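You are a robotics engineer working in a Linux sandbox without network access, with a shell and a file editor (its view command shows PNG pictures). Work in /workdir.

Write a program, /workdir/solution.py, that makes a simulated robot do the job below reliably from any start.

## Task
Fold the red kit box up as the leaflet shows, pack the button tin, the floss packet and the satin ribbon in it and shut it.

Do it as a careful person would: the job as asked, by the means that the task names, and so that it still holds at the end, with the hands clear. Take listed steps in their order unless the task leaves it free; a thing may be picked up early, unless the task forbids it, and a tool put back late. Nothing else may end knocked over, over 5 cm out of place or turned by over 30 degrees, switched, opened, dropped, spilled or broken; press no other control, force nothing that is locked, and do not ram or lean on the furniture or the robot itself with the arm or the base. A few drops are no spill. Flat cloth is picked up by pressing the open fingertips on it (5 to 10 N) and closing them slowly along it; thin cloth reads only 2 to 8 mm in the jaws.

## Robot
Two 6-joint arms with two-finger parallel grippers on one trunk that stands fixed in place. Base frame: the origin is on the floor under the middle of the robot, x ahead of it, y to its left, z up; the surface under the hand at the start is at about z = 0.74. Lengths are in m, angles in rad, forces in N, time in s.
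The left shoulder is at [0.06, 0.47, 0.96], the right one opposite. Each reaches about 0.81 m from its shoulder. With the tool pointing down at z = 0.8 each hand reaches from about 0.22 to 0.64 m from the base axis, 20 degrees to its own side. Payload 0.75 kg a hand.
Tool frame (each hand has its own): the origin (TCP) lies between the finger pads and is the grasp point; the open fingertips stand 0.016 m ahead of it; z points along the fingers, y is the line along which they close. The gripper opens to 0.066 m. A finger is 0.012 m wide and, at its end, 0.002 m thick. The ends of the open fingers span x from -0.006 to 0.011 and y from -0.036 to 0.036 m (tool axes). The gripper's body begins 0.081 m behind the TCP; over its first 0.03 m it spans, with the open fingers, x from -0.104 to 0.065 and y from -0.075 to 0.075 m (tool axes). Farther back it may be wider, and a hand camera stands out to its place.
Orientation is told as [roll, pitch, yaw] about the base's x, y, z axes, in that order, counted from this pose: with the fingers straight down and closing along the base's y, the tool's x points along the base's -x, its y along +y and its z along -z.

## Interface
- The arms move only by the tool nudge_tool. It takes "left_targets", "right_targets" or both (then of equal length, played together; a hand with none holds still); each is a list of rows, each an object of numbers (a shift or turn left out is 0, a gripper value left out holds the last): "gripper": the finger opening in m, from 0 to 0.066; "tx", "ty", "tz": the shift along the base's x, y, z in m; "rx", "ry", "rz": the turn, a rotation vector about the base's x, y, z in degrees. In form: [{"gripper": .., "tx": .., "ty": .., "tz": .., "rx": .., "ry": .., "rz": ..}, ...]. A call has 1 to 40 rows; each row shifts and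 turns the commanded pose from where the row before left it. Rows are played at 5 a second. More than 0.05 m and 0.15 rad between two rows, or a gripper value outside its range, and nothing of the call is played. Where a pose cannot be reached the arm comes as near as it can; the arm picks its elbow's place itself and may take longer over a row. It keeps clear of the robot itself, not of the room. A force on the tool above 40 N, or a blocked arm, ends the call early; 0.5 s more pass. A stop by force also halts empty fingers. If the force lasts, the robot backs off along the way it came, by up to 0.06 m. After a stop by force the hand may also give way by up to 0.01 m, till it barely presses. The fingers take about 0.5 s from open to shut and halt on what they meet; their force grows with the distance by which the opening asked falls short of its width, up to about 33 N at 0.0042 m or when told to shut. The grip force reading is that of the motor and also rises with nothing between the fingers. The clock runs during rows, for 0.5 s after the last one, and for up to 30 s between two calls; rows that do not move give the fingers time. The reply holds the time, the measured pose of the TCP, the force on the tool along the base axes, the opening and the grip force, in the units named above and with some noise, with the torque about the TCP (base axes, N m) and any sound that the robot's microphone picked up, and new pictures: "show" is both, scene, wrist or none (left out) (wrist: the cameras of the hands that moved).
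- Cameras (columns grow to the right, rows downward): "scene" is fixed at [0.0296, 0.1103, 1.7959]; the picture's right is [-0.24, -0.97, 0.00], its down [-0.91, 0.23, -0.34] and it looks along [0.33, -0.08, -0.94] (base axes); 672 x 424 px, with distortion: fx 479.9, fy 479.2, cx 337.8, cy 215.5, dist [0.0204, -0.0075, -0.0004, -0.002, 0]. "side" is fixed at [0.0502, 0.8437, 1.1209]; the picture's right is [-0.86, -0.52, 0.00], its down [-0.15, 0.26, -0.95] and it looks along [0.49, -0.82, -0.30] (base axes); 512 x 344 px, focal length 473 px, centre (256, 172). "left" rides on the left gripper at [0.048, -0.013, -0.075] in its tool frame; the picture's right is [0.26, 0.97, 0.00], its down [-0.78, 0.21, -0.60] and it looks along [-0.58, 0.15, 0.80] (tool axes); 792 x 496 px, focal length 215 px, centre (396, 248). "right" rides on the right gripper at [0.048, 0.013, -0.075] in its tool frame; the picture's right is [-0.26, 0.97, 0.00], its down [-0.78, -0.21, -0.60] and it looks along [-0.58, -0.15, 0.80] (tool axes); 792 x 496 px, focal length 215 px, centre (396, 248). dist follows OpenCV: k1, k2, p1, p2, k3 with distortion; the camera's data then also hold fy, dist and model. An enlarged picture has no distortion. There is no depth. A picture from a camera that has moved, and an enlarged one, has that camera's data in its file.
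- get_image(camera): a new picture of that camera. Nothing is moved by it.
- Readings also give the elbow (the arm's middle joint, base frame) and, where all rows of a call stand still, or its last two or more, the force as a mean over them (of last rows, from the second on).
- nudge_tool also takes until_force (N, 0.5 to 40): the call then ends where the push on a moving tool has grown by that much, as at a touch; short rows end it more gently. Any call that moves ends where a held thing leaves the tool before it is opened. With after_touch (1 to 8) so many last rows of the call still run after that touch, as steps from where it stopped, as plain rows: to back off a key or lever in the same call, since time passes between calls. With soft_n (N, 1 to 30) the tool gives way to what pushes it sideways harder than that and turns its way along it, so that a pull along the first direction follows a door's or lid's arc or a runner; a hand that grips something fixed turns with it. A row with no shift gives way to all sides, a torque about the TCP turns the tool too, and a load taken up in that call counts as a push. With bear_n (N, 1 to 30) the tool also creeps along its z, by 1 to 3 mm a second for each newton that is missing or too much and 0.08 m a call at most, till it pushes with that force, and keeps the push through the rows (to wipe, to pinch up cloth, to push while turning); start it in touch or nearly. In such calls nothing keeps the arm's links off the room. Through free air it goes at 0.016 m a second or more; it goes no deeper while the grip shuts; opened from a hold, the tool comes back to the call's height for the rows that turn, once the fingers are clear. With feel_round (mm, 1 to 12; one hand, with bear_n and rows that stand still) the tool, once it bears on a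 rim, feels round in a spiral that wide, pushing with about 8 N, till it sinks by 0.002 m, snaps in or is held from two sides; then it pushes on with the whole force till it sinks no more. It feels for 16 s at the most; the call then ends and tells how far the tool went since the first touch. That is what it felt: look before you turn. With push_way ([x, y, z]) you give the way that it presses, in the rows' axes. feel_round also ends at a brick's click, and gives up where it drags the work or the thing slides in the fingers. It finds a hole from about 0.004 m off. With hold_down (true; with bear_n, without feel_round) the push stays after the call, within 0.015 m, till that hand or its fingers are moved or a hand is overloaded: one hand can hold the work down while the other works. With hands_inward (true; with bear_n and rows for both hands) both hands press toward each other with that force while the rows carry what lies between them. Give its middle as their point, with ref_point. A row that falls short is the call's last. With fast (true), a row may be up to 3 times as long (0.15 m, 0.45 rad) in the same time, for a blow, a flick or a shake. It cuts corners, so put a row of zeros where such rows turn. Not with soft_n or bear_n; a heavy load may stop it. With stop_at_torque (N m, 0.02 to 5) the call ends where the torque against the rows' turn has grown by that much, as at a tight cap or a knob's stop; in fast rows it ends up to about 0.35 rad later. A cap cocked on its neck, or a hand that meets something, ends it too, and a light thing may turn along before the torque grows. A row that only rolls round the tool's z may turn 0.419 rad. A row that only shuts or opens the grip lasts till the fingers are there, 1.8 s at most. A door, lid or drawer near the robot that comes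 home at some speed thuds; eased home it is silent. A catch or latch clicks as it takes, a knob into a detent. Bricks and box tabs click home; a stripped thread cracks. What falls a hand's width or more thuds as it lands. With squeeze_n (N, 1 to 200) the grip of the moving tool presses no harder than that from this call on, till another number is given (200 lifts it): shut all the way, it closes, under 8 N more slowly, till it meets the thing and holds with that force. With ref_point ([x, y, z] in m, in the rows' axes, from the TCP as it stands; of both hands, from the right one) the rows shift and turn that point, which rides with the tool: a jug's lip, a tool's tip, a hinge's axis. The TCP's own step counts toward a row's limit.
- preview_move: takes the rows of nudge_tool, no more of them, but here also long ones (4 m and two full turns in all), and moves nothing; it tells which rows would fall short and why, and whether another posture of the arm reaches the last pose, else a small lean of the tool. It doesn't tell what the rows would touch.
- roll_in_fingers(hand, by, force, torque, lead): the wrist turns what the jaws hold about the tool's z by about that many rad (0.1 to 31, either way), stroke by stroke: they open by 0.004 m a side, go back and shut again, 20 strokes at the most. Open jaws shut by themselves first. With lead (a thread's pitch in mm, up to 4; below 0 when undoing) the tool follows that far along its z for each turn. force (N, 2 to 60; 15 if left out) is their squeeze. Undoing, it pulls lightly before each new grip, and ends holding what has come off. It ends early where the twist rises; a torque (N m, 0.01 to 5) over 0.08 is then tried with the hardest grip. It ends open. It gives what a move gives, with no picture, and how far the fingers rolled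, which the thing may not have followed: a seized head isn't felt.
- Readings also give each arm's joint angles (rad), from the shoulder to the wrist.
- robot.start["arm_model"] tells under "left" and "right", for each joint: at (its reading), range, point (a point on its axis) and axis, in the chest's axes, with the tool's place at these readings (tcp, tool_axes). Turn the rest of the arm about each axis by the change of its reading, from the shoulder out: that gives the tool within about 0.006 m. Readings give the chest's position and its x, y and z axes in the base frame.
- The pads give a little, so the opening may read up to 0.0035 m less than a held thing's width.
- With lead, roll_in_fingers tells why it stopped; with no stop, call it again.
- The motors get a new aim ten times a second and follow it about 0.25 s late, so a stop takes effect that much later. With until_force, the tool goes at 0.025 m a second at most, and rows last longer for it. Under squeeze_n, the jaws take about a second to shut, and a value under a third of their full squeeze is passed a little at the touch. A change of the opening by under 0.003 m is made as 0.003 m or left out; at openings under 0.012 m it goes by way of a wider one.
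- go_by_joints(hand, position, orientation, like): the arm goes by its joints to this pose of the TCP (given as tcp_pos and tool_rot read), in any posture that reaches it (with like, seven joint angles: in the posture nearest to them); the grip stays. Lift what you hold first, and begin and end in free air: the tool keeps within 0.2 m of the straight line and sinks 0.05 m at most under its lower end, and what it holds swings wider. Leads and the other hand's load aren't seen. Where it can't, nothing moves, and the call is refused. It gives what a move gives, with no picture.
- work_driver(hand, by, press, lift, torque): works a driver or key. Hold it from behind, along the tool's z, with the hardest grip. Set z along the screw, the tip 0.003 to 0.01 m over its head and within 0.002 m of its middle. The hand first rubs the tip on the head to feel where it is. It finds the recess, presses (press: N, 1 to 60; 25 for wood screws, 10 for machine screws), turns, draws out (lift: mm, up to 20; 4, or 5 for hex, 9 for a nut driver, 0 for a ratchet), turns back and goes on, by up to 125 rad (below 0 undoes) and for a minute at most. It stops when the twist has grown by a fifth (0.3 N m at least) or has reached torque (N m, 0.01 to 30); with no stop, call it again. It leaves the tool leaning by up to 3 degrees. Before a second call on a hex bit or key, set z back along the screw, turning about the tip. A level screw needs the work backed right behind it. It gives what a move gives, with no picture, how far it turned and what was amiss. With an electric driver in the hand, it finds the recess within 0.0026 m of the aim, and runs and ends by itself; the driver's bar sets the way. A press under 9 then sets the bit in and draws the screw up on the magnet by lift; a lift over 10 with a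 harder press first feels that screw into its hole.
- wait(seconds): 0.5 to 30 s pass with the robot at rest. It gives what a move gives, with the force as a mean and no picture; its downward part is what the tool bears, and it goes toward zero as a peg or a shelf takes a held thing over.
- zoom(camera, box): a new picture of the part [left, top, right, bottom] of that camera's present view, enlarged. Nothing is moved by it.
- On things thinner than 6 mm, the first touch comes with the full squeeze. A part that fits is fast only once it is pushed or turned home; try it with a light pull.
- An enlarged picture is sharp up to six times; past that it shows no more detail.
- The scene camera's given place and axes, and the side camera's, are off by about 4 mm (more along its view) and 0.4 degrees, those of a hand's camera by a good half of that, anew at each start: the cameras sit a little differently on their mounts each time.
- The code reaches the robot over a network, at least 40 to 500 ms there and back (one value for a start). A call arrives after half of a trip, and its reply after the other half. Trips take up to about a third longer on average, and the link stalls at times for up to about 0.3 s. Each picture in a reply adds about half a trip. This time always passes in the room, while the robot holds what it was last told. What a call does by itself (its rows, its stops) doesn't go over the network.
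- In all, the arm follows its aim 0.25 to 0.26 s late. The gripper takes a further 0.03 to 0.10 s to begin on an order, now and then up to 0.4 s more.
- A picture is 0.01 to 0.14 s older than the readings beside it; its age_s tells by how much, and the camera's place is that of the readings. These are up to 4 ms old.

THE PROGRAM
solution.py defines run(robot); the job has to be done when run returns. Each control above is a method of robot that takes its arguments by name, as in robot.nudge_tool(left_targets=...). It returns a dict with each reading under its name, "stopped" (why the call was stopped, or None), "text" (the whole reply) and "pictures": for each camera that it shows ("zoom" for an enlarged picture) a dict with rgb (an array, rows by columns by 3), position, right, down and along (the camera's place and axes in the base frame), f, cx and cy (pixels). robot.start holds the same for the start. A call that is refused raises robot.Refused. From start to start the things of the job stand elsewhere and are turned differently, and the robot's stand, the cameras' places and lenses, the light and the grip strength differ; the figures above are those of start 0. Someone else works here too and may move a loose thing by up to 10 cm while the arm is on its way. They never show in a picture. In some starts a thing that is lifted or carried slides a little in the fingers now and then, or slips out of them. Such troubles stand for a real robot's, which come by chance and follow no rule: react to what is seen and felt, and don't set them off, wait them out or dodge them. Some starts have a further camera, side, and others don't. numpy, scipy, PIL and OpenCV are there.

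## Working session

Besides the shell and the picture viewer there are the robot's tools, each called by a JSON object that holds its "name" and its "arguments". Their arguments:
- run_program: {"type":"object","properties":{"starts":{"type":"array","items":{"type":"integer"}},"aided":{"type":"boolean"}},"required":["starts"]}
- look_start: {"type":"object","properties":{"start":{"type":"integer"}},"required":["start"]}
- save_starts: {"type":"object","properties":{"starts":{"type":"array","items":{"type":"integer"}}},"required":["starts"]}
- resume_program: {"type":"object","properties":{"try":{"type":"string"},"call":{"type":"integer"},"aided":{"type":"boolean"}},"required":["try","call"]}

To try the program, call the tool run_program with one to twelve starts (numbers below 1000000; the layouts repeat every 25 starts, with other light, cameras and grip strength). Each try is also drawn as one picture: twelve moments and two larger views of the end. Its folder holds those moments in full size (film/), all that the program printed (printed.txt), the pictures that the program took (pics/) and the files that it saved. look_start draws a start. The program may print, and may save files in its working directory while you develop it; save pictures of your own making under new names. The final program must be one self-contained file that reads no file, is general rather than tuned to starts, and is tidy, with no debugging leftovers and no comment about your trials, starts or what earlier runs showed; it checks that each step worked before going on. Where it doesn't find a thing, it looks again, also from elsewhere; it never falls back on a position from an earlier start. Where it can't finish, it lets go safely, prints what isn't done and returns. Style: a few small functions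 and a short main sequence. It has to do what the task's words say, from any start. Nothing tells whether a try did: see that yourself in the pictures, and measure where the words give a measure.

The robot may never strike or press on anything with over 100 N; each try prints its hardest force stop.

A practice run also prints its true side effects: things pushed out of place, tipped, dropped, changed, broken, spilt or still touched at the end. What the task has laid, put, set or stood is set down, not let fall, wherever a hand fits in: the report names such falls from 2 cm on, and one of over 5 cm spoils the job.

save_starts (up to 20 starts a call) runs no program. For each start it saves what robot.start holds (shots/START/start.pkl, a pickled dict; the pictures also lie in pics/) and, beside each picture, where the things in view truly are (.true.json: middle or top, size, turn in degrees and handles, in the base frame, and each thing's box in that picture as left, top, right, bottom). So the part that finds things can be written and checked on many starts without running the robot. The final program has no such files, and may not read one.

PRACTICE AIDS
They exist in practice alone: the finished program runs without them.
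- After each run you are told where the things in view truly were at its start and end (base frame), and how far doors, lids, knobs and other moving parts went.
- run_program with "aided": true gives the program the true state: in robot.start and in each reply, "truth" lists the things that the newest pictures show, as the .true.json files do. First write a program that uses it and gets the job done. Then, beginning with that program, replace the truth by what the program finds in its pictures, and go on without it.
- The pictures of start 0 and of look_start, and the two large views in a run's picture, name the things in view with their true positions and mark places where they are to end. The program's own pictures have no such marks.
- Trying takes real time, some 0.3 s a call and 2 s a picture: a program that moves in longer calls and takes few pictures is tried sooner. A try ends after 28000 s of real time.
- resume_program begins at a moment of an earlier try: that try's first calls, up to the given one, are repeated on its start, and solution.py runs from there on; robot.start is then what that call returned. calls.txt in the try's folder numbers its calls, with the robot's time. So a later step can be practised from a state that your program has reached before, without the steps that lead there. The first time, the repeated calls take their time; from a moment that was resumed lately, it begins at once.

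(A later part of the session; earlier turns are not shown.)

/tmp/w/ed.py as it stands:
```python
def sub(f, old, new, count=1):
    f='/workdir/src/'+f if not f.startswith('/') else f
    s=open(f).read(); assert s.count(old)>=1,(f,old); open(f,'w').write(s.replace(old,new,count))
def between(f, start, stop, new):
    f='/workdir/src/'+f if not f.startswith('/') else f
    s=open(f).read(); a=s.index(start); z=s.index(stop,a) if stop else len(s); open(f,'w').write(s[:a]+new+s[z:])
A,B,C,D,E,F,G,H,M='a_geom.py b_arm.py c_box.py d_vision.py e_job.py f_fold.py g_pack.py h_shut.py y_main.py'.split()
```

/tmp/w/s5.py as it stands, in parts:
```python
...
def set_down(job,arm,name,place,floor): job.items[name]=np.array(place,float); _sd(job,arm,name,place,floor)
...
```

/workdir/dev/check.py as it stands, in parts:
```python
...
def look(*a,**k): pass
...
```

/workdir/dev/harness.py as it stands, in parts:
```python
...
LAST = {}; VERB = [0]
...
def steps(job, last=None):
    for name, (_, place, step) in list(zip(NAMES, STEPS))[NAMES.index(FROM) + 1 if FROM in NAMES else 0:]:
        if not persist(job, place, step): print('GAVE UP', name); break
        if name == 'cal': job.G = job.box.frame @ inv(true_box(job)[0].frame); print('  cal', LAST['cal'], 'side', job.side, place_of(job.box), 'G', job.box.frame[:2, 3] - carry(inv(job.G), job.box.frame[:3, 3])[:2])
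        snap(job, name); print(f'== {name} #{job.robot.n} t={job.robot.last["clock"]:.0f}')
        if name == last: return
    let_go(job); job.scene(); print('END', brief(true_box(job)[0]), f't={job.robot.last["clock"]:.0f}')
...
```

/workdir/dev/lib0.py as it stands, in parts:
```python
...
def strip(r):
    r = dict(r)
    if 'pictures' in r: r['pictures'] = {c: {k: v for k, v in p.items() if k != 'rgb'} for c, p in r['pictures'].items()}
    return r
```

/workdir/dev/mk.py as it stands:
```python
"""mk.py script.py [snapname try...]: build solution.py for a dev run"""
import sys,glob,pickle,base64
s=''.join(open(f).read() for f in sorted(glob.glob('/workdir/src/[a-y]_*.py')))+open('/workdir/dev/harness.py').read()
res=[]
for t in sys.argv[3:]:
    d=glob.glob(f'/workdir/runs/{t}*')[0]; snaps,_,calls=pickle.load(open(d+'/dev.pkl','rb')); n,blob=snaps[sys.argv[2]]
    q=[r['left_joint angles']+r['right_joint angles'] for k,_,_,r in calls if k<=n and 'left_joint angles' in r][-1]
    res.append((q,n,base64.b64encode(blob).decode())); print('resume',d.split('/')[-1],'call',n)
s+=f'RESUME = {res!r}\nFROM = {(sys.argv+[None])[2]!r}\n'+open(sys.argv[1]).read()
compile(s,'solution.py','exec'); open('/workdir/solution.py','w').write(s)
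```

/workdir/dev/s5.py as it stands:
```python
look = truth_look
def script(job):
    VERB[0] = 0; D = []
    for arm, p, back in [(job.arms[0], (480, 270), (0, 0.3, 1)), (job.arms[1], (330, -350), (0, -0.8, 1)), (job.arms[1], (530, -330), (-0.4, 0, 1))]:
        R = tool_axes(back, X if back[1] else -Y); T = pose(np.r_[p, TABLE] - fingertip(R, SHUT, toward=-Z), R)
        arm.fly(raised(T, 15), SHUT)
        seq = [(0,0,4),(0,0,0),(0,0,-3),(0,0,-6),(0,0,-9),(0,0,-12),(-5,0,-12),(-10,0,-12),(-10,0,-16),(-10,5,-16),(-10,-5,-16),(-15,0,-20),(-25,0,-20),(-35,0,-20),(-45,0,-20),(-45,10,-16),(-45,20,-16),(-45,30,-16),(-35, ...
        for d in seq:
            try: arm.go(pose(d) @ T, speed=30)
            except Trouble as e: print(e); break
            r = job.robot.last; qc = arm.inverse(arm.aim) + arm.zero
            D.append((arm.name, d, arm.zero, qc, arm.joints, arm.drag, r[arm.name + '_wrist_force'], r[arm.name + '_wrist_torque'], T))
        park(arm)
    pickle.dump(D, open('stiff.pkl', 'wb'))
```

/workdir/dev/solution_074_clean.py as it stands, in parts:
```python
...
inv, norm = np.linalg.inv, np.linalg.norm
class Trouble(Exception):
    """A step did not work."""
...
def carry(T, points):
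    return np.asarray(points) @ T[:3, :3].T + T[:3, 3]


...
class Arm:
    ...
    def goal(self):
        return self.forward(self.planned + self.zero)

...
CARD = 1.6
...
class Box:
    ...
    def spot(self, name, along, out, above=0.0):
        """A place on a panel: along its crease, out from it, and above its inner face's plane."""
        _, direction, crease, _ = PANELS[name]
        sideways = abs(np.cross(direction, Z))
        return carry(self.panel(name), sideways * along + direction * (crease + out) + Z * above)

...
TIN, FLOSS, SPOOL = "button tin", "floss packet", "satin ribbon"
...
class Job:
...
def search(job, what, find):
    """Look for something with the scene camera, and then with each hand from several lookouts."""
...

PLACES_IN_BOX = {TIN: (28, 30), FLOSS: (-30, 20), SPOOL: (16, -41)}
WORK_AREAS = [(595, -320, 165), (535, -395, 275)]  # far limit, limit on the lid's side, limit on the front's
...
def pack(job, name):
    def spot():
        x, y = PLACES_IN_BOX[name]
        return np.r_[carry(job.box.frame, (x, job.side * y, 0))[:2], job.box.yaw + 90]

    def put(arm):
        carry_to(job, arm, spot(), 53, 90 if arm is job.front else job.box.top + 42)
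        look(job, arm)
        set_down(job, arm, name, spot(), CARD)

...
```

View /tmp/w/t108.png

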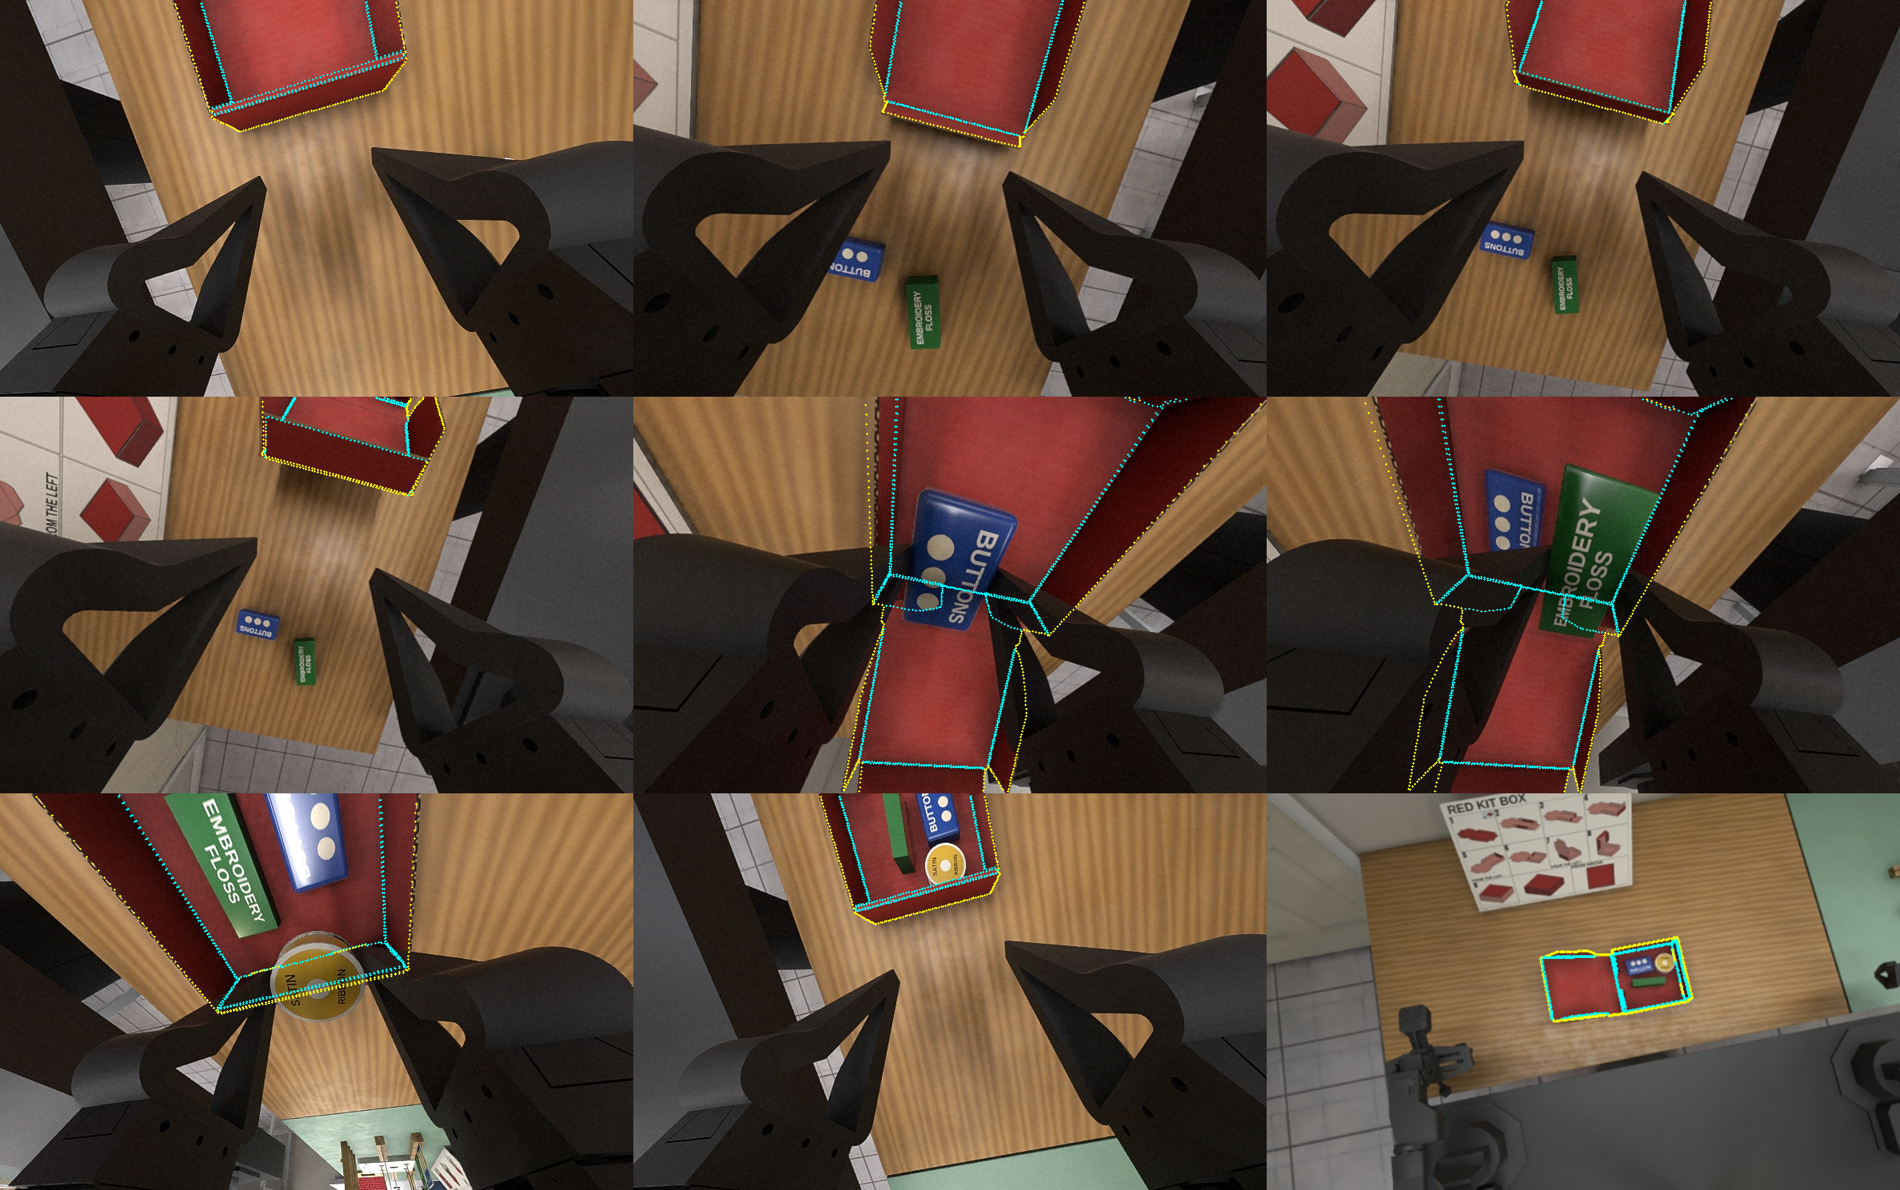

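```bash
cd /workdir; python3 - <<'E'
exec(open('/tmp/w/ed.py').read())
sub(G,"FLOSS: (-30, 20), SPOOL: (16, -41)}","FLOSS: (-30, 23), SPOOL: (21, -42)}")
sub(G,'''        look(job, arm)
        set_down(job, arm, name, spot(), CARD)''','''        y = job.box.frame[1, 3]
        look(job, arm)
        job.box.frame[1, 3] = y  # the item and the fingers hide the walls that would tell y
        set_down(job, arm, name, spot(), CARD)''')
E
cat > dev/afresh.py <<'E'
_clear_table = clear_table
def clear_table(job):
    if not LAST.get('raised'):
        LAST['raised'] = True
        raise Trouble('practice: raised on purpose')
    _clear_table(job)
_stand_by = stand_by
def stand_by(job, arm, out):
    _stand_by(job, arm, out)
    p = carry(inv(job.box.frame), arm.goal[:3, 3]); lean = np.degrees(np.arccos(-arm.goal[2, 2]))
    if abs(p[0]) > 2 or abs(lean - 28.3) > 2: print('  other stand-by', p, lean)
def script(job): steps(job, 'near')
E
python3 dev/mk.py dev/afresh.py; for s in 1 -1; do python3 dev/check.py $s /tmp/w/s5.py 0 0 > /tmp/w/f$s; grep -c . /tmp/w/f$s; grep FAIL /tmp/w/f$s; done
```

```text
231
231
```

{"name": "run_program", "arguments": {"starts": [99,98,108,103,106,102], "aided": true}}

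```text
start 99: the program ran to its end; ended at 265 s after 116 calls; force stops 0; side effects: kit box is still touched; picture: runs/077_start99/film.png
truly, at the start (base frame, m): red kit box middle [0.364, 0.127, 0.741], turned -151.0 degrees; button tin middle [0.338, 0.31, 0.751], turned 2.0 degrees; red kit box inside top [0.365, 0.126, 0.742], turned -151.0 degrees; floss packet middle [0.292, 0.423, 0.749], turned -30.0 degrees; satin ribbon middle [0.396, -0.279, 0.749], turned -40.0 degrees; red kit box right side middle [0.271, 0.074, 0.741], turned to -0.0 degrees (shut 90.0, open 0.0); red kit box right back ear middle [0.325, -0.021, 0.741], turned to 0.0 degrees (shut 90.0, open 0.0); red kit box back wall middle [0.419, 0.03, 0.741], turned to 0.0 degrees (shut 90.0, open 0.0); red kit box right front ear middle [0.217, 0.172, 0.741], turned to -0.0 degrees (shut 90.0, open 0.0); red kit box left front ear middle [0.403, 0.276, 0.741], turned to -0.0 degrees (shut 90.0, open 0.0); red kit box right lid wing middle [0.388, -0.114, 0.741], turned to 0.0 degrees (shut 90.0, open 0.0); red kit box inner wall middle [0.282, 0.272, 0.741], turned to -0.0 degrees (shut 90.0, open 0.0); red kit box wall top middle [0.296, 0.248, 0.741], turned to -0.0 degrees (shut 90.0, open 0.0); red kit box front wall middle [0.31, 0.223, 0.741], turned to -0.0 degrees (shut 90.0, open 0.0); red kit box lid middle [0.471, -0.063, 0.741], turned to 0.0 degrees (shut 90.0, open 0.0); red kit box left side middle [0.458, 0.179, 0.741], turned to 0.0 degrees (shut 90.0, open 0.0)
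truly, at the end (base frame, m): red kit box middle [0.441, 0.0, 0.741], turned 179.0 degrees; button tin middle [0.442, 0.395, 0.749], turned -1.0 degrees; red kit box inside top [0.441, -0.001, 0.742], turned 179.0 degrees; floss packet middle [0.292, 0.423, 0.749], turned -30.0 degrees; satin ribbon middle [0.495, -0.434, 0.749], turned -40.0 degrees; red kit box back wall middle [0.44, -0.11, 0.741], turned to 0.0 degrees (shut 90.0, open 0.0); red kit box right side middle [0.359, 0.001, 0.767], turned to 88.7 degrees (shut 90.0, open 0.0); red kit box right back ear middle [0.352, -0.108, 0.767], turned to -12.8 degrees (shut 90.0, open 0.0); red kit box inner wall middle [0.443, 0.167, 0.741], turned to 0.1 degrees (shut 90.0, open 0.0); red kit box wall top middle [0.443, 0.139, 0.741], turned to 0.2 degrees (shut 90.0, open 0.0); red kit box left side middle [0.548, -0.001, 0.741], turned to 0.0 degrees (shut 90.0, open 0.0); red kit box left back ear middle [0.547, -0.111, 0.741], turned to 0.1 degrees (shut 90.0, open 0.0); red kit box front wall middle [0.442, 0.111, 0.741], turned to -0.0 degrees (shut 90.0, open 0.0); red kit box right front ear middle [0.354, 0.112, 0.767], turned to -12.7 degrees (shut 90.0, open 0.0); red kit box left front ear middle [0.549, 0.111, 0.741], turned to 0.1 degrees (shut 90.0, open 0.0); red kit box lid middle [0.439, -0.217, 0.741], turned to -0.0 degrees (shut 90.0, open 0.0)
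truly, parts that move: red kit box right side turns from 90 (shut) to 0 (open) degrees: -0 at the start, -0 to 149.7 on the way, 88.7 at the end; red kit box right back ear turns from 90 (shut) to 0 (open) degrees: 0 at the start, -27.7 to 0 on the way, -12.8 at the end; red kit box back wall turns from 90 (shut) to 0 (open) degrees: 0 at the start, -0.1 to 0 on the way, 0 at the end; red kit box right front ear turns from 90 (shut) to 0 (open) degrees: -0 at the start, -27.7 to 0.1 on the way, -12.7 at the end; red kit box left front ear turns from 90 (shut) to 0 (open) degrees: -0 at the start, -0 to 0.1 on the way, 0.1 at the end; red kit box right lid wing turns from 90 (shut) to 0 (open) degrees: 0 at the start, 0 to 0.1 on the way, 0.1 at the end; red kit box inner wall turns from 90 (shut) to 0 (open) degrees: -0 at the start, -0 to 0.1 on the way, 0.1 at the end; red kit box wall top turns from 90 (shut) to 0 (open) degrees: -0 at the start, -0.1 to 0.2 on the way, 0.2 at the end

start 98: the program ran to its end; ended at 216 s after 95 calls; force stops 0; side effects: kit box is still touched; picture: runs/077_start98/film.png
truly, at the start (base frame, m): red kit box middle [0.351, 0.123, 0.741], turned -148.0 degrees; button tin middle [0.552, 0.338, 0.749], turned 50.0 degrees; red kit box inside top [0.352, 0.122, 0.742], turned -148.0 degrees; floss packet middle [0.442, 0.335, 0.749], turned -166.0 degrees; satin ribbon middle [0.268, -0.306, 0.749], turned 142.0 degrees; red kit box right back ear middle [0.32, -0.027, 0.741], turned to 0.0 degrees (shut 90.0, open 0.0); red kit box right lid wing middle [0.387, -0.117, 0.741], turned to 0.0 degrees (shut 90.0, open 0.0); red kit box back wall middle [0.411, 0.029, 0.741], turned to -0.0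 degrees (shut 90.0, open 0.0); red kit box lid middle [0.468, -0.061, 0.741], turned to 0.0 degrees (shut 90.0, open 0.0); red kit box right side middle [0.261, 0.066, 0.741], turned to -0.0 degrees (shut 90.0, open 0.0); red kit box left front ear middle [0.382, 0.274, 0.741], turned to -0.0 degrees (shut 90.0, open 0.0); red kit box lid flap middle [0.523, -0.148, 0.741], turned to 0.0 degrees (shut 90.0, open 0.0); red kit box left back ear middle [0.5, 0.087, 0.741], turned to 0.0 degrees (shut 90.0, open 0.0); red kit box left lid wing middle [0.553, -0.012, 0.741], turned to 0.0 degrees (shut 90.0, open 0.0); red kit box inner wall middle [0.262, 0.264, 0.741], turned to -0.0 degrees (shut 90.0, open 0.0); red kit box wall top middle [0.277, 0.24, 0.741], turned to -0.0 degrees (shut 90.0, open 0.0)
truly, at the end (base frame, m): red kit box middle [0.447, -0.006, 0.741], turned 179.0 degrees; button tin middle [0.552, 0.338, 0.749], turned 50.0 degrees; red kit box inside top [0.447, -0.007, 0.742], turned 179.0 degrees; floss packet middle [0.442, 0.335, 0.749], turned -166.0 degrees; satin ribbon middle [0.447, -0.434, 0.749], turned 141.0 degrees; red kit box back wall middle [0.445, -0.116, 0.741], turned to 0.0 degrees (shut 90.0, open 0.0); red kit box right side middle [0.365, -0.005, 0.767], turned to 88.1 degrees (shut 90.0, open 0.0); red kit box right back ear middle [0.357, -0.114, 0.767], turned to -12.5 degrees (shut 90.0, open 0.0); red kit box inner wall middle [0.449, 0.161, 0.741], turned to -0.0 degrees (shut 90.0, open 0.0); red kit box wall top middle [0.449, 0.133, 0.741], turned to 0.2 degrees (shut 90.0, open 0.0); red kit box left side middle [0.554, -0.007, 0.741], turned to 0.0 degrees (shut 90.0, open 0.0); red kit box front wall middle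 [0.449, 0.105, 0.741], turned to 0.0 degrees (shut 90.0, open 0.0); red kit box left back ear middle [0.552, -0.117, 0.741], turned to 0.1 degrees (shut 90.0, open 0.0); red kit box right front ear middle [0.36, 0.106, 0.767], turned to -12.5 degrees (shut 90.0, open 0.0); red kit box left front ear middle [0.555, 0.104, 0.741], turned to 0.0 degrees (shut 90.0, open 0.0); red kit box lid middle [0.444, -0.223, 0.741], turned to -0.0 degrees (shut 90.0, open 0.0)
truly, parts that move: red kit box right back ear turns from 90 (shut) to 0 (open) degrees: 0 at the start, -27.7 to 0.1 on the way, -12.5 at the end; red kit box right lid wing turns from 90 (shut) to 0 (open) degrees: 0 at the start, 0 to 0.1 on the way, 0.1 at the end; red kit box back wall turns from 90 (shut) to 0 (open) degrees: -0 at the start, -0.1 to -0 on the way, 0 at the end; red kit box lid turns from 90 (shut) to 0 (open) degrees: 0 at the start, 0 to 0 on the way, -0 at the end; red kit box right side turns from 90 (shut) to 0 (open) degrees: -0 at the start, -0 to 149.1 on the way, 88.1 at the end; red kit box left front ear turns from 90 (shut) to 0 (open) degrees: -0 at the start, -0 to -0 on the way, 0 at the end; red kit box lid flap turns from 90 (shut) to 0 (open) degrees: 0 at the start, 0 to 0 on the way, 0 at the end; red kit box left back ear turns from 90 (shut) to 0 (open) degrees: 0 at the start, 0 to 0.1 on the way, 0.1 at the end

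start 108: the program ran to its end; ended at 227 s after 92 calls; force stops 0; side effects: kit box is still touched; picture: runs/077_start108/film.png
truly, at the start (base frame, m): red kit box middle [0.357, 0.119, 0.741], turned -40.0 degrees; button tin middle [0.32, 0.353, 0.749], turned 16.0 degrees; red kit box inside top [0.358, 0.12, 0.742], turned -40.0 degrees; floss packet middle [0.385, 0.513, 0.749], turned -75.0 degrees; satin ribbon middle [0.573, -0.22, 0.749], turned 169.0 degrees; red kit box wall top middle [0.268, 0.013, 0.741], turned to -0.0 degrees (shut 90.0, open 0.0); red kit box front wall middle [0.286, 0.034, 0.741], turned to -0.0 degrees (shut 90.0, open 0.0); red kit box inner wall middle [0.25, -0.009, 0.741], turned to -0.0 degrees (shut 90.0, open 0.0); red kit box right front ear middle [0.367, -0.035, 0.741], turned to -0.0 degrees (shut 90.0, open 0.0); red kit box left front ear middle [0.204, 0.102, 0.741], turned to -0.0 degrees (shut 90.0, open 0.0); red kit box right side middle [0.439, 0.05, 0.741], turned to -0.0 degrees (shut 90.0, open 0.0); red kit box left side middle [0.275, 0.188, 0.741], turned to -0.0 degrees (shut 90.0, open 0.0); red kit box left lid wing middle [0.424, 0.352, 0.741], turned to 0.0 degrees (shut 90.0, open 0.0); red kit box left back ear middle [0.346, 0.272, 0.741], turned to 0.0 degrees (shut 90.0, open 0.0); red kit box back wall middle [0.428, 0.204, 0.741], turned to -0.0 degrees (shut 90.0, open 0.0); red kit box lid middle [0.497, 0.286, 0.741], turned to 0.0 degrees (shut 90.0, open 0.0)
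truly, at the end (base frame, m): red kit box middle [0.453, 0.001, 0.741], turned 2.0 degrees; button tin middle [0.471, 0.461, 0.749], turned -1.0 degrees; red kit box inside top [0.453, 0.003, 0.742], turned 2.0 degrees; floss packet middle [0.385, 0.513, 0.749], turned -75.0 degrees; satin ribbon middle [0.573, -0.22, 0.749], turned 169.0 degrees; red kit box back wall middle [0.449, 0.112, 0.741], turned to 0.0 degrees (shut 90.0, open 0.0); red kit box left side middle [0.371, -0.001, 0.767], turned to 88.0 degrees (shut 90.0, open 0.0); red kit box left back ear middle [0.361, 0.108, 0.766], turned to -12.1 degrees (shut 90.0, open 0.0); red kit box inner wall middle [0.458, -0.166, 0.741], turned to -0.0 degrees (shut 90.0, open 0.0); red kit box wall top middle [0.457, -0.138, 0.741], turned to 0.1 degrees (shut 90.0, open 0.0); red kit box right side middle [0.56, 0.005, 0.741], turned to 0.0 degrees (shut 90.0, open 0.0); red kit box front wall middle [0.456, -0.109, 0.741], turned to 0.0 degrees (shut 90.0, open 0.0); red kit box right back ear middle [0.556, 0.115, 0.741], turned to 0.0 degrees (shut 90.0, open 0.0); red kit box left front ear middle [0.368, -0.112, 0.767], turned to -12.1 degrees (shut 90.0, open 0.0); red kit box right front ear middle [0.563, -0.107, 0.741], turned to 0.0 degrees (shut 90.0, open 0.0); red kit box lid middle [0.446, 0.219, 0.741], turned to -0.0 degrees (shut 90.0, open 0.0)
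truly, parts that move: red kit box wall top turns from 90 (shut) to 0 (open) degrees: -0 at the start, -0 to 0.1 on the way, 0.1 at the end; red kit box front wall turns from 90 (shut) to 0 (open) degrees: -0 at the start, -0 to -0 on the way, 0 at the end; red kit box inner wall turns from 90 (shut) to 0 (open) degrees: -0 at the start, -0 to -0 on the way, -0 at the end; red kit box right front ear turns from 90 (shut) to 0 (open) degrees: -0 at the start, -0 to -0 on the way, 0 at the end; red kit box left front ear turns from 90 (shut) to 0 (open) degrees: -0 at the start, -27.1 to -0 on the way, -12.1 at the end; red kit box right side turns from 90 (shut) to 0 (open) degrees: -0 at the start, -0 to -0 on the way, 0 at the end; red kit box left side turns from 90 (shut) to 0 (open) degrees: -0 at the start, -0 to 148.7 on the way, 88 at the end; red kit box left lid wing turns from 90 (shut) to 0 (open) degrees: 0 at the start, 0 to 0.1 on the way, 0.1 at the end

start 103: the program ran to its end; ended at 219 s after 96 calls; force stops 0; side effects: kit box is still touched; picture: runs/077_start103/film.png
truly, at the start (base frame, m): red kit box middle [0.502, 0.2, 0.741], turned 161.0 degrees; button tin middle [0.6, 0.381, 0.751], turned 104.0 degrees; red kit box inside top [0.501, 0.199, 0.742], turned 161.0 degrees; floss packet middle [0.718, 0.427, 0.749], turned -29.0 degrees; satin ribbon middle [0.455, -0.302, 0.749], turned -123.0 degrees; red kit box right front ear middle [0.437, 0.34, 0.741], turned to -0.0 degrees (shut 90.0, open 0.0); red kit box right lid wing middle [0.337, 0.022, 0.741], turned to 0.0 degrees (shut 90.0, open 0.0); red kit box lid middle [0.431, -0.006, 0.741], turned to 0.0 degrees (shut 90.0, open 0.0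); red kit box lid flap middle [0.398, -0.103, 0.741], turned to 0.0 degrees (shut 90.0, open 0.0); red kit box wall top middle [0.547, 0.332, 0.741], turned to -0.0 degrees (shut 90.0, open 0.0); red kit box inner wall middle [0.556, 0.358, 0.741], turned to -0.0 degrees (shut 90.0, open 0.0); red kit box front wall middle [0.537, 0.305, 0.741], turned to -0.0 degrees (shut 90.0, open 0.0); red kit box right side middle [0.4, 0.235, 0.741], turned to -0.0 degrees (shut 90.0, open 0.0); red kit box right back ear middle [0.365, 0.13, 0.741], turned to 0.0 degrees (shut 90.0, open 0.0); red kit box back wall middle [0.466, 0.095, 0.741], turned to -0.0 degrees (shut 90.0, open 0.0); red kit box left lid wing middle [0.523, -0.041, 0.741], turned to 0.0 degrees (shut 90.0, open 0.0)
truly, at the end (base frame, m): red kit box middle [0.445, 0.01, 0.741], turned 178.0 degrees; button tin middle [0.419, 0.406, 0.749], turned 0.0 degrees; red kit box inside top [0.445, 0.009, 0.742], turned 178.0 degrees; floss packet middle [0.718, 0.427, 0.749], turned -29.0 degrees; satin ribbon middle [0.447, -0.429, 0.749], turned -123.0 degrees; red kit box back wall middle [0.44, -0.1, 0.741], turned to 0.0 degrees (shut 90.0, open 0.0); red kit box right side middle [0.363, 0.013, 0.767], turned to 88.7 degrees (shut 90.0, open 0.0); red kit box right back ear middle [0.353, -0.096, 0.767], turned to -12.7 degrees (shut 90.0, open 0.0); red kit box inner wall middle [0.451, 0.177, 0.741], turned to 0.0 degrees (shut 90.0, open 0.0); red kit box wall top middle [0.45, 0.149, 0.741], turned to 0.1 degrees (shut 90.0, open 0.0); red kit box left side middle [0.552, 0.006, 0.741], turned to 0.0 degrees (shut 90.0, open 0.0); red kit box front wall middle [0.449, 0.121, 0.741], turned to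 -0.0 degrees (shut 90.0, open 0.0); red kit box left back ear middle [0.547, -0.104, 0.741], turned to 0.0 degrees (shut 90.0, open 0.0); red kit box right front ear middle [0.361, 0.124, 0.767], turned to -12.7 degrees (shut 90.0, open 0.0); red kit box left front ear middle [0.556, 0.117, 0.741], turned to 0.1 degrees (shut 90.0, open 0.0); red kit box lid middle [0.436, -0.207, 0.741], turned to -0.0 degrees (shut 90.0, open 0.0)
truly, parts that move: red kit box right front ear turns from 90 (shut) to 0 (open) degrees: -0 at the start, -27.7 to 0.1 on the way, -12.7 at the end; red kit box right lid wing turns from 90 (shut) to 0 (open) degrees: 0 at the start, 0 to 0 on the way, 0 at the end; red kit box lid turns from 90 (shut) to 0 (open) degrees: 0 at the start, 0 to 0.1 on the way, -0 at the end; red kit box lid flap turns from 90 (shut) to 0 (open) degrees: 0 at the start, 0 to 0 on the way, 0 at the end; red kit box wall top turns from 90 (shut) to 0 (open) degrees: -0 at the start, -0 to 0.1 on the way, 0.1 at the end; red kit box inner wall turns from 90 (shut) to 0 (open) degrees: -0 at the start, -0 to -0 on the way, 0 at the end; red kit box front wall turns from 90 (shut) to 0 (open) degrees: -0 at the start, -0 to -0 on the way, -0 at the end; red kit box right side turns from 90 (shut) to 0 (open) degrees: -0 at the start, -0 to 149.7 on the way, 88.7 at the end

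start 106: the program ran to its end; ended at 205 s after 87 calls; force stops 0; side effects: kit box is still touched; picture: runs/077_start106/film.png
truly, at the start (base frame, m): red kit box middle [0.443, -0.066, 0.741], turned 5.0 degrees; button tin middle [0.654, 0.322, 0.749], turned 73.0 degrees; red kit box inside top [0.442, -0.065, 0.742], turned 5.0 degrees; floss packet middle [0.349, 0.343, 0.749], turned 29.0 degrees; satin ribbon middle [0.47, -0.402, 0.749], turned 156.0 degrees; red kit box left front ear middle [0.346, -0.187, 0.741], turned to -0.0 degrees (shut 90.0, open 0.0); red kit box left side middle [0.336, -0.075, 0.741], turned to -0.0 degrees (shut 90.0, open 0.0); red kit box left lid wing middle [0.326, 0.146, 0.741], turned to 0.0 degrees (shut 90.0, open 0.0); red kit box left back ear middle [0.327, 0.034, 0.741], turned to 0.0 degrees (shut 90.0, open 0.0); red kit box front wall middle [0.452, -0.177, 0.741], turned to -0.0 degrees (shut 90.0, open 0.0); red kit box wall top middle [0.454, -0.205, 0.741], turned to -0.0 degrees (shut 90.0, open 0.0); red kit box inner wall middle [0.457, -0.233, 0.741], turned to -0.0 degrees (shut 90.0, open 0.0); red kit box lid middle [0.424, 0.151, 0.741], turned to 0.0 degrees (shut 90.0, open 0.0); red kit box back wall middle [0.433, 0.044, 0.741], turned to -0.0 degrees (shut 90.0, open 0.0); red kit box lid flap middle [0.416, 0.253, 0.741], turned to 0.0 degrees (shut 90.0, open 0.0); red kit box right front ear middle [0.558, -0.168, 0.741], turned to -0.0 degrees (shut 90.0, open 0.0)
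truly, at the end (base frame, m): red kit box middle [0.451, 0.007, 0.741], turned 2.0 degrees; button tin middle [0.654, 0.322, 0.749], turned 73.0 degrees; red kit box inside top [0.451, 0.009, 0.742], turned 2.0 degrees; floss packet middle [0.442, 0.437, 0.749], turned 1.0 degrees; satin ribbon middle [0.47, -0.402, 0.749], turned 156.0 degrees; red kit box back wall middle [0.446, 0.118, 0.741], turned to 0.0 degrees (shut 90.0, open 0.0); red kit box left side middle [0.369, 0.004, 0.767], turned to 88.0 degrees (shut 90.0, open 0.0); red kit box left back ear middle [0.359, 0.113, 0.766], turned to -12.1 degrees (shut 90.0, open 0.0); red kit box inner wall middle [0.458, -0.16, 0.741], turned to -0.0 degrees (shut 90.0, open 0.0); red kit box wall top middle [0.457, -0.132, 0.741], turned to 0.1 degrees (shut 90.0, open 0.0); red kit box right side middle [0.558, 0.012, 0.741], turned to 0.1 degrees (shut 90.0, open 0.0); red kit box front wall middle [0.456, -0.103, 0.741], turned to 0.0 degrees (shut 90.0, open 0.0); red kit box right back ear middle [0.553, 0.122, 0.741], turned to 0.1 degrees (shut 90.0, open 0.0); red kit box left front ear middle [0.368, -0.107, 0.767], turned to -12.1 degrees (shut 90.0, open 0.0); red kit box right front ear middle [0.562, -0.099, 0.741], turned to 0.0 degrees (shut 90.0, open 0.0); red kit box lid middle [0.442, 0.225, 0.741], turned to -0.0 degrees (shut 90.0, open 0.0)
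truly, parts that move: red kit box left front ear turns from 90 (shut) to 0 (open) degrees: -0 at the start, -27.2 to -0 on the way, -12.1 at the end; red kit box left side turns from 90 (shut) to 0 (open) degrees: -0 at the start, -0 to 148.7 on the way, 88 at the end; red kit box left lid wing turns from 90 (shut) to 0 (open) degrees: 0 at the start, 0 to 0 on the way, 0 at the end; red kit box left back ear turns from 90 (shut) to 0 (open) degrees: 0 at the start, -27.1 to 0.1 on the way, -12.1 at the end; red kit box front wall turns from 90 (shut) to 0 (open) degrees: -0 at the start, -0 to 0.1 on the way, 0 at the end; red kit box wall top turns from 90 (shut) to 0 (open) degrees: -0 at the start, -0 to 0.1 on the way, 0.1 at the end; red kit box inner wall turns from 90 (shut) to 0 (open) degrees: -0 at the start, -0 to -0 on the way, -0 at the end; red kit box lid turns from 90 (shut) to 0 (open) degrees: 0 at the start, 0 to 0.1 on the way, -0 at the end

start 102: the program ran to its end; ended at 158 s after 62 calls; force stops 0; side effects: kit box is still touched; picture: runs/077_start102/film.png
truly, at the start (base frame, m): red kit box middle [0.369, 0.084, 0.741], turned 161.0 degrees; button tin middle [0.514, 0.343, 0.749], turned -37.0 degrees; red kit box inside top [0.369, 0.083, 0.742], turned 161.0 degrees; floss packet middle [0.376, 0.35, 0.749], turned -64.0 degrees; satin ribbon middle [0.601, -0.417, 0.749], turned -30.0 degrees; red kit box inner wall middle [0.424, 0.242, 0.741], turned to -0.0 degrees (shut 90.0, open 0.0); red kit box wall top middle [0.415, 0.216, 0.741], turned to -0.0 degrees (shut 90.0, open 0.0); red kit box lid middle [0.298, -0.121, 0.741], turned to -0.0 degrees (shut 90.0, open 0.0); red kit box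 right front ear middle [0.305, 0.225, 0.741], turned to -0.0 degrees (shut 90.0, open 0.0); red kit box front wall middle [0.406, 0.189, 0.741], turned to -0.0 degrees (shut 90.0, open 0.0); red kit box left lid wing middle [0.389, -0.157, 0.741], turned to 0.0 degrees (shut 90.0, open 0.0); red kit box back wall middle [0.333, -0.02, 0.741], turned to -0.0 degrees (shut 90.0, open 0.0); red kit box left back ear middle [0.434, -0.055, 0.741], turned to 0.0 degrees (shut 90.0, open 0.0); red kit box lid flap middle [0.264, -0.218, 0.741], turned to 0.0 degrees (shut 90.0, open 0.0); red kit box right lid wing middle [0.204, -0.093, 0.741], turned to 0.0 degrees (shut 90.0, open 0.0); red kit box right back ear middle [0.232, 0.015, 0.741], turned to 0.0 degrees (shut 90.0, open 0.0)
truly, at the end (base frame, m): red kit box middle [0.456, -0.002, 0.741], turned 176.0 degrees; button tin middle [0.514, 0.343, 0.749], turned -37.0 degrees; red kit box inside top [0.456, -0.003, 0.742], turned 176.0 degrees; floss packet middle [0.376, 0.35, 0.749], turned -64.0 degrees; satin ribbon middle [0.601, -0.417, 0.749], turned -30.0 degrees; red kit box back wall middle [0.447, -0.112, 0.741], turned to 0.0 degrees (shut 90.0, open 0.0); red kit box right side middle [0.374, 0.004, 0.767], turned to 88.3 degrees (shut 90.0, open 0.0); red kit box right back ear middle [0.36, -0.104, 0.767], turned to -12.7 degrees (shut 90.0, open 0.0); red kit box inner wall middle [0.468, 0.165, 0.741], turned to -0.0 degrees (shut 90.0, open 0.0); red kit box wall top middle [0.466, 0.137, 0.741], turned to 0.2 degrees (shut 90.0, open 0.0); red kit box left side middle [0.562, -0.01, 0.741], turned to 0.0 degrees (shut 90.0, open 0.0); red kit box front wall middle [0.464, 0.109, 0.741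], turned to -0.0 degrees (shut 90.0, open 0.0); red kit box left back ear middle [0.554, -0.12, 0.741], turned to 0.1 degrees (shut 90.0, open 0.0); red kit box right front ear middle [0.376, 0.115, 0.767], turned to -12.6 degrees (shut 90.0, open 0.0); red kit box left front ear middle [0.571, 0.101, 0.741], turned to 0.0 degrees (shut 90.0, open 0.0); red kit box lid middle [0.439, -0.219, 0.741], turned to -0.0 degrees (shut 90.0, open 0.0)
truly, parts that move: red kit box inner wall turns from 90 (shut) to 0 (open) degrees: -0 at the start, -0 to -0 on the way, -0 at the end; red kit box wall top turns from 90 (shut) to 0 (open) degrees: -0 at the start, -0 to 0.2 on the way, 0.2 at the end; red kit box lid turns from 90 (shut) to 0 (open) degrees: -0 at the start, -0 to -0 on the way, -0 at the end; red kit box right front ear turns from 90 (shut) to 0 (open) degrees: -0 at the start, -27.7 to -0 on the way, -12.6 at the end; red kit box front wall turns from 90 (shut) to 0 (open) degrees: -0 at the start, -0 to -0 on the way, -0 at the end; red kit box left lid wing turns from 90 (shut) to 0 (open) degrees: 0 at the start, 0 to 0 on the way, 0 at the end; red kit box back wall turns from 90 (shut) to 0 (open) degrees: -0 at the start, -0 to -0 on the way, 0 at the end; red kit box left back ear turns from 90 (shut) to 0 (open) degrees: 0 at the start, 0 to 0.1 on the way, 0.1 at the end
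```

```bash
cd /workdir; ls runs | tail -8; for s in 99 98 108 103 106 102; do echo "--- $s"; grep -v '^$' runs/077_start$s/printed.txt | head -12 | cut -c1-170; done; diff -r /tmp/w/src_073 src
```

```text
075_start98
075_start99
077_start102
077_start103
077_start106
077_start108
077_start98
077_start99
--- 99
  cal (10, np.float64(1.4)) side 1 (364,127,29.8) G [-0.2 -0.2]
== cal #27 t=64
Trouble: practice: raised on purpose
  other stand-by [  0. 170. 110.] 16.688480130872602
  #35 F (365,129,30.0)   
  #39 packet [290. 418. -28.] err [ 0.3 -4.4]  search
  #45 tin [338. 310.   2.]   close_in
  #47 tin [338. 310.   2.]   close_in
  #51 tin [457. 402.   0.] err [ 3.3 -0.3] true [453.6 402.6 763. ] 0.0 tilt 1 set_down
  #56 tin [441. 395.  -1.]   set_down
  #63 ribbon [ 400. -278.    0.]   close_in
  #65 ribbon [ 400. -278.    0.]   close_in
--- 98
  cal (9, np.float64(1.0)) side 1 (355,124,32.2) G [4.1 1.3]
== cal #27 t=59
Trouble: practice: raised on purpose
  other stand-by [  0. 170. 110.] 40.1525957365461
  #35 F (355,124,32.4)   
  #42 ribbon [ 272. -305.    0.]   close_in
  #44 ribbon [ 272. -305.    0.]   close_in
  #48 ribbon [ 450. -432.    0.]   set_down
  #53 ribbon [ 452. -432.    0.] err [3.5 0.6]  set_down
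  #61 F (455,3,3.9)   
  #69 F (446,-4,0.7)   
  #74 F ns -1/0    
--- 108
  cal (10, np.float64(3.3)) side -1 (355,121,-39.3) G [-2.4  1.5]
== cal #27 t=64
Trouble: practice: raised on purpose
  #36 F (354,121,-39.5)   
  #44 tin [315. 355.  17.]   close_in
  #46 tin [316. 355.  17.]   close_in
  #50 tin [476. 459.  -1.] err [ 3.6 -2.9] true [472.6 461.9 765. ] -1.0 tilt 1 set_down
  #55 tin [467. 461.  -0.] err [ 2.1 -3.1]  set_down
  #63 F (447,-4,-5.2)   
  #71 F (449,2,1.1)   
  #76 F ns -3/0    
  #81 F ns -0/0    
--- 103
  cal (9, np.float64(1.9)) side 1 (506,197,-19.0) G [ 4.3 -2.6]
== cal #27 t=64
Trouble: practice: raised on purpose
  #35 F (508,196,-19.2)   
  #42 ribbon [ 462. -305.    0.] err [ 5.2 -0.6]  close_in
  #44 ribbon [ 462. -305.    0.] err [ 5.2 -0.6]  close_in
  #48 ribbon [ 445. -432.    0.] err [ 3.3 -0.1]  set_down
  #53 ribbon [ 452. -432.    0.] err [ 3.8 -1.1]  set_down
  #60 tin [608. 376. -76.] err [ 2.8 -1.6] true [605.1 378.  751. ] 104.0 tilt 2 close_in
  #62 tin [607. 378. -75.]  true [605.1 378.  751. ] 104.0 tilt 2 close_in
  #67 tin [426. 404.  -1.] err [2.9 0.5] true [423.2 403.7 765. ] 0.0 tilt 3 set_down
  #72 tin [426. 404.   1.]   set_down
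--- 106
  cal (10, np.float64(1.1)) side -1 (445,-69,4.5) G [ 2.5 -2.6]
== cal #27 t=63
Trouble: practice: raised on purpose
  #35 F (446,-69,4.4)   
  #42 packet [354. 340.  29.]   close_in
  #44 packet [354. 340.  28.]   close_in
  #48 packet [455. 431.  -1.]  true [453.8 432.4 765. ] 1.0 tilt 1 set_down
  #53 packet [447. 434.   0.]   set_down
  #61 F (450,4,-0.2)   
  #66 F ns -0/0    
  #71 F ns 0/0    
  #76 F ns 1/1    
--- 102
  cal (10, np.float64(1.2)) side 1 (363,85,-18.7) G [-6.1  0.9]
== cal #27 t=65
Trouble: practice: raised on purpose
  #35 F (364,85,-18.7)   
  #39 packet [369. 353. -63.]   search
  #46 F (450,-0,-3.4)   
  #51 F ns -1/0    
  #56 F ns 9/10    
  #62 F ns 89/88    
== near #62 t=157
diff -r /tmp/w/src_073/e_job.py src/e_job.py
168c168
<     """Hold a hand over its end of the box, with its camera on the box."""
---
>     """Hold a hand over its end of the box, or as near there as it reaches, with its camera on the box."""
169a170,171
>     poses = [pose(carry(job.box.frame, (x, out, height) * end), job.box.axes((-5, lean) * end[:2], Y * end))
>              for x, lean in product((0, 40, -40, 80, -80, -120), (28, 16, 40))]
171c173
<     job.fly(arm, pose(carry(job.box.frame, (0, out, height) * end), job.box.axes((-5, 28) * end[:2], Y * end)), OPEN)
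---
>     job.fly(arm, next(filter(arm.reaches, poses), poses[0]), OPEN)
diff -r /tmp/w/src_073/g_pack.py src/g_pack.py
5c5
< PLACES_IN_BOX = {TIN: (28, 30), FLOSS: (-30, 20), SPOOL: (16, -41)}
---
> PLACES_IN_BOX = {TIN: (28, 30), FLOSS: (-30, 23), SPOOL: (21, -42)}
217a218
>         y = job.box.frame[1, 3]
218a220
>         job.box.frame[1, 3] = y  # the item and the fingers hide the walls that would tell y
```

```bash
cd /workdir; python3 - <<'E'
import glob,re
import numpy as np
rear=[];held=[]
for f in sorted(glob.glob('runs/0[5-7]*/printed.txt')):
    L=[l for l in open(f).read().split('\n') if l.strip()]
    i=[k for k,l in enumerate(L) if l.startswith('== back')]
    j=[k for k,l in enumerate(L) if l.startswith('== ribbon')]
    if not i or not j: continue
    def err(l):
        m=re.search(r'ERR \[\s*(\S+)\s+(\S+?)\s*\] (\S+)',l); return tuple(map(float,m.groups())) if m else 'ok'
    last=[l for l in L[:i[0]] if ' L back' in l][-1]
    looks=[(l.split()[1],err(l)) for l in L[i[0]:j[0]] if re.match(r'\s+#\d+ [FL] ',l)]
    print(f.split('/')[1],err(last),looks)
E
```

```text
050_start0 ok [('F', 'ok'), ('F', 'ok'), ('L', 'ok')]
052_start0 ok [('F', 'ok'), ('F', 'ok'), ('L', 'ok')]
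052_start1 ok [('F', 'ok'), ('F', 'ok'), ('L', 'ok')]
052_start11 ok [('F', 'ok'), ('F', 'ok'), ('L', (-0.3, -3.6, 0.5))]
052_start3 ok [('F', 'ok'), ('F', 'ok'), ('F', 'ok'), ('L', 'ok')]
052_start5 ok [('L', 'ok'), ('L', 'ok'), ('F', 'ok')]
052_start6 ok [('L', 'ok'), ('L', (1.2, 3.1, 0.3)), ('F', 'ok')]
055_start10 ok [('F', 'ok'), ('F', 'ok'), ('L', 'ok')]
055_start11 ok [('F', 'ok'), ('F', 'ok'), ('L', 'ok')]
055_start2 ok [('F', 'ok'), ('F', 'ok'), ('L', 'ok')]
055_start28 ok [('F', 'ok'), ('F', 'ok'), ('L', 'ok')]
055_start4 ok [('F', 'ok'), ('F', 'ok'), ('L', 'ok')]
055_start8 ok [('L', (0.2, 4.9, 0.6)), ('L', 'ok'), ('F', 'ok')]
055_start9 ok [('L', 'ok'), ('L', 'ok'), ('F', 'ok')]
056_start25 ok [('F', 'ok'), ('F', 'ok'), ('L', 'ok')]
056_start26 ok [('F', 'ok'), ('F', 'ok'), ('L', 'ok')]
056_start27 ok [('F', 'ok'), ('F', 'ok'), ('L', 'ok')]
056_start29 ok [('F', 'ok'), ('F', 'ok'), ('L', 'ok')]
056_start30 ok [('L', 'ok'), ('L', 'ok'), ('F', 'ok')]
056_start32 ok [('F', 'ok'), ('F', 'ok'), ('L', 'ok')]
056_start34 ok [('L', 'ok'), ('L', 'ok'), ('F', 'ok')]
056_start7 ok [('F', 'ok'), ('F', 'ok'), ('L', 'ok')]
057_start27 ok [('F', 'ok'), ('F', 'ok'), ('L', 'ok')]
057_start29 ok [('F', 'ok'), ('F', 'ok'), ('L', 'ok')]
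057_start31 ok [('L', 'ok'), ('L', 'ok'), ('F', 'ok')]
057_start33 (0.3, -4.0, 0.3) [('L', 'ok'), ('L', 'ok'), ('F', 'ok')]
057_start35 ok [('F', 'ok'), ('F', 'ok'), ('L', 'ok')]
057_start36 ok [('F', 'ok'), ('F', 'ok'), ('L', 'ok')]
057_start50 ok [('F', 'ok'), ('F', 'ok'), ('L', (0.8, -4.1, 0.2))]
057_start57 (3.0, 0.5, -0.3) [('F', 'ok'), ('F', 'ok'), ('L', (0.0, -3.7, -0.3))]
057_start59 ok [('L', 'ok'), ('L', 'ok'), ('F', 'ok')]
058_start27 ok [('F', 'ok'), ('F', 'ok'), ('L', 'ok')]
058_start51 ok [('F', 'ok'), ('F', 'ok'), ('L', 'ok')]
058_start52 ok [('F', 'ok'), ('F', 'ok'), ('L', 'ok')]
058_start53 ok [('F', 'ok'), ('F', 'ok'), ('L', 'ok')]
058_start54 ok [('F', 'ok'), ('F', 'ok'), ('L', 'ok')]
058_start55 ok [('L', 'ok'), ('L', 'ok'), ('F', 'ok')]
058_start56 ok [('L', 'ok'), ('L', 'ok'), ('F', 'ok')]
058_start58 ok [('L', (1.0, 6.4, 0.9)), ('L', 'ok'), ('F', 'ok')]
058_start60 ok [('F', 'ok'), ('F', 'ok'), ('L', 'ok')]
058_start61 (-2.5, -1.7, 0.1) [('F', 'ok'), ('F', 'ok'), ('L', 'ok')]
064_start16 ok [('F', 'ok'), ('F', 'ok'), ('L', 'ok')]
064_start37 ok [('F', 'ok'), ('F', 'ok'), ('L', 'ok')]
064_start38 ok [('F', 'ok'), ('F', 'ok'), ('L', 'ok')]
064_start39 ok [('F', 'ok'), ('F', 'ok'), ('L', 'ok')]
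064_start40 ok [('F', 'ok'), ('F', 'ok'), ('L', 'ok')]
064_start42 (4.1, 0.0, 0.1) [('F', 'ok'), ('F', 'ok'), ('L', 'ok')]
064_start43 ok [('F', 'ok'), ('F', 'ok'), ('L', 'ok')]
064_start44 ok [('F', 'ok'), ('F', 'ok'), ('L', 'ok')]
064_start45 ok [('L', 'ok'), ('L', 'ok'), ('F', 'ok')]
064_start46 ok [('F', 'ok'), ('F', 'ok'), ('F', 'ok'), ('L', 'ok')]
064_start75 ok [('F', 'ok'), ('F', 'ok'), ('L', 'ok')]
064_start77 ok [('F', 'ok'), ('F', 'ok'), ('L', 'ok')]
067_start70 ok [('F', 'ok'), ('L', 'ok'), ('L', 'ok'), ('F', 'ok')]
067_start71 ok [('F', 'ok'), ('F', 'ok'), ('L', 'ok')]
067_start76 ok [('F', 'ok'), ('F', 'ok'), ('L', 'ok')]
067_start78 ok [('F', 'ok'), ('F', 'ok'), ('L', 'ok')]
067_start79 ok [('F', 'ok'), ('F', 'ok'), ('L', 'ok')]
067_start80 ok [('L', 'ok'), ('L', 'ok'), ('F', 'ok')]
067_start81 ok [('L', 'ok'), ('L', 'ok'), ('F', 'ok')]
067_start82 (2.7, 1.8, -0.2) [('F', 'ok'), ('F', 'ok'), ('L', 'ok')]
067_start83 (0.6, -5.4, 0.2) [('L', 'ok'), ('L', 'ok'), ('F', 'ok')]
067_start84 ok [('L', 'ok'), ('L', 'ok'), ('F', 'ok')]
067_start85 ok [('F', 'ok'), ('F', 'ok'), ('L', 'ok')]
067_start86 ok [('F', 'ok'), ('F', 'ok'), ('L', 'ok')]
069_start24 ok [('F', 'ok'), ('F', 'ok'), ('F', 'ok'), ('F', 'ok'), ('F', 'ok'), ('L', 'ok')]
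069_start3 ok [('F', 'ok'), ('F', 'ok'), ('F', 'ok'), ('F', 'ok'), ('F', 'ok'), ('L', 'ok')]
070_start1 ok [('F', 'ok'), ('F', 'ok'), ('F', 'ok'), ('L', 'ok'), ('L', (-1.7, 11.7, 0.4)), ('F', 'ok'), ('L', 'ok'), ('L', 'ok')]
070_start24 ok [('F', 'ok'), ('F', 'ok'), ('F', 'ok'), ('L', 'ok'), ('L', 'ok')]
```

```bash
cd /workdir; cat src/[a-y]_*.py > solution.py; cp solution.py dev/solution_078_clean.py; awk 'length>120' solution.py; grep -n -i "truth\|pickle\|open(\|harness" solution.py; python3 -c "import solution; print('ok')"; wc -l solution.py
```

```text
ok
1694 solution.py
```

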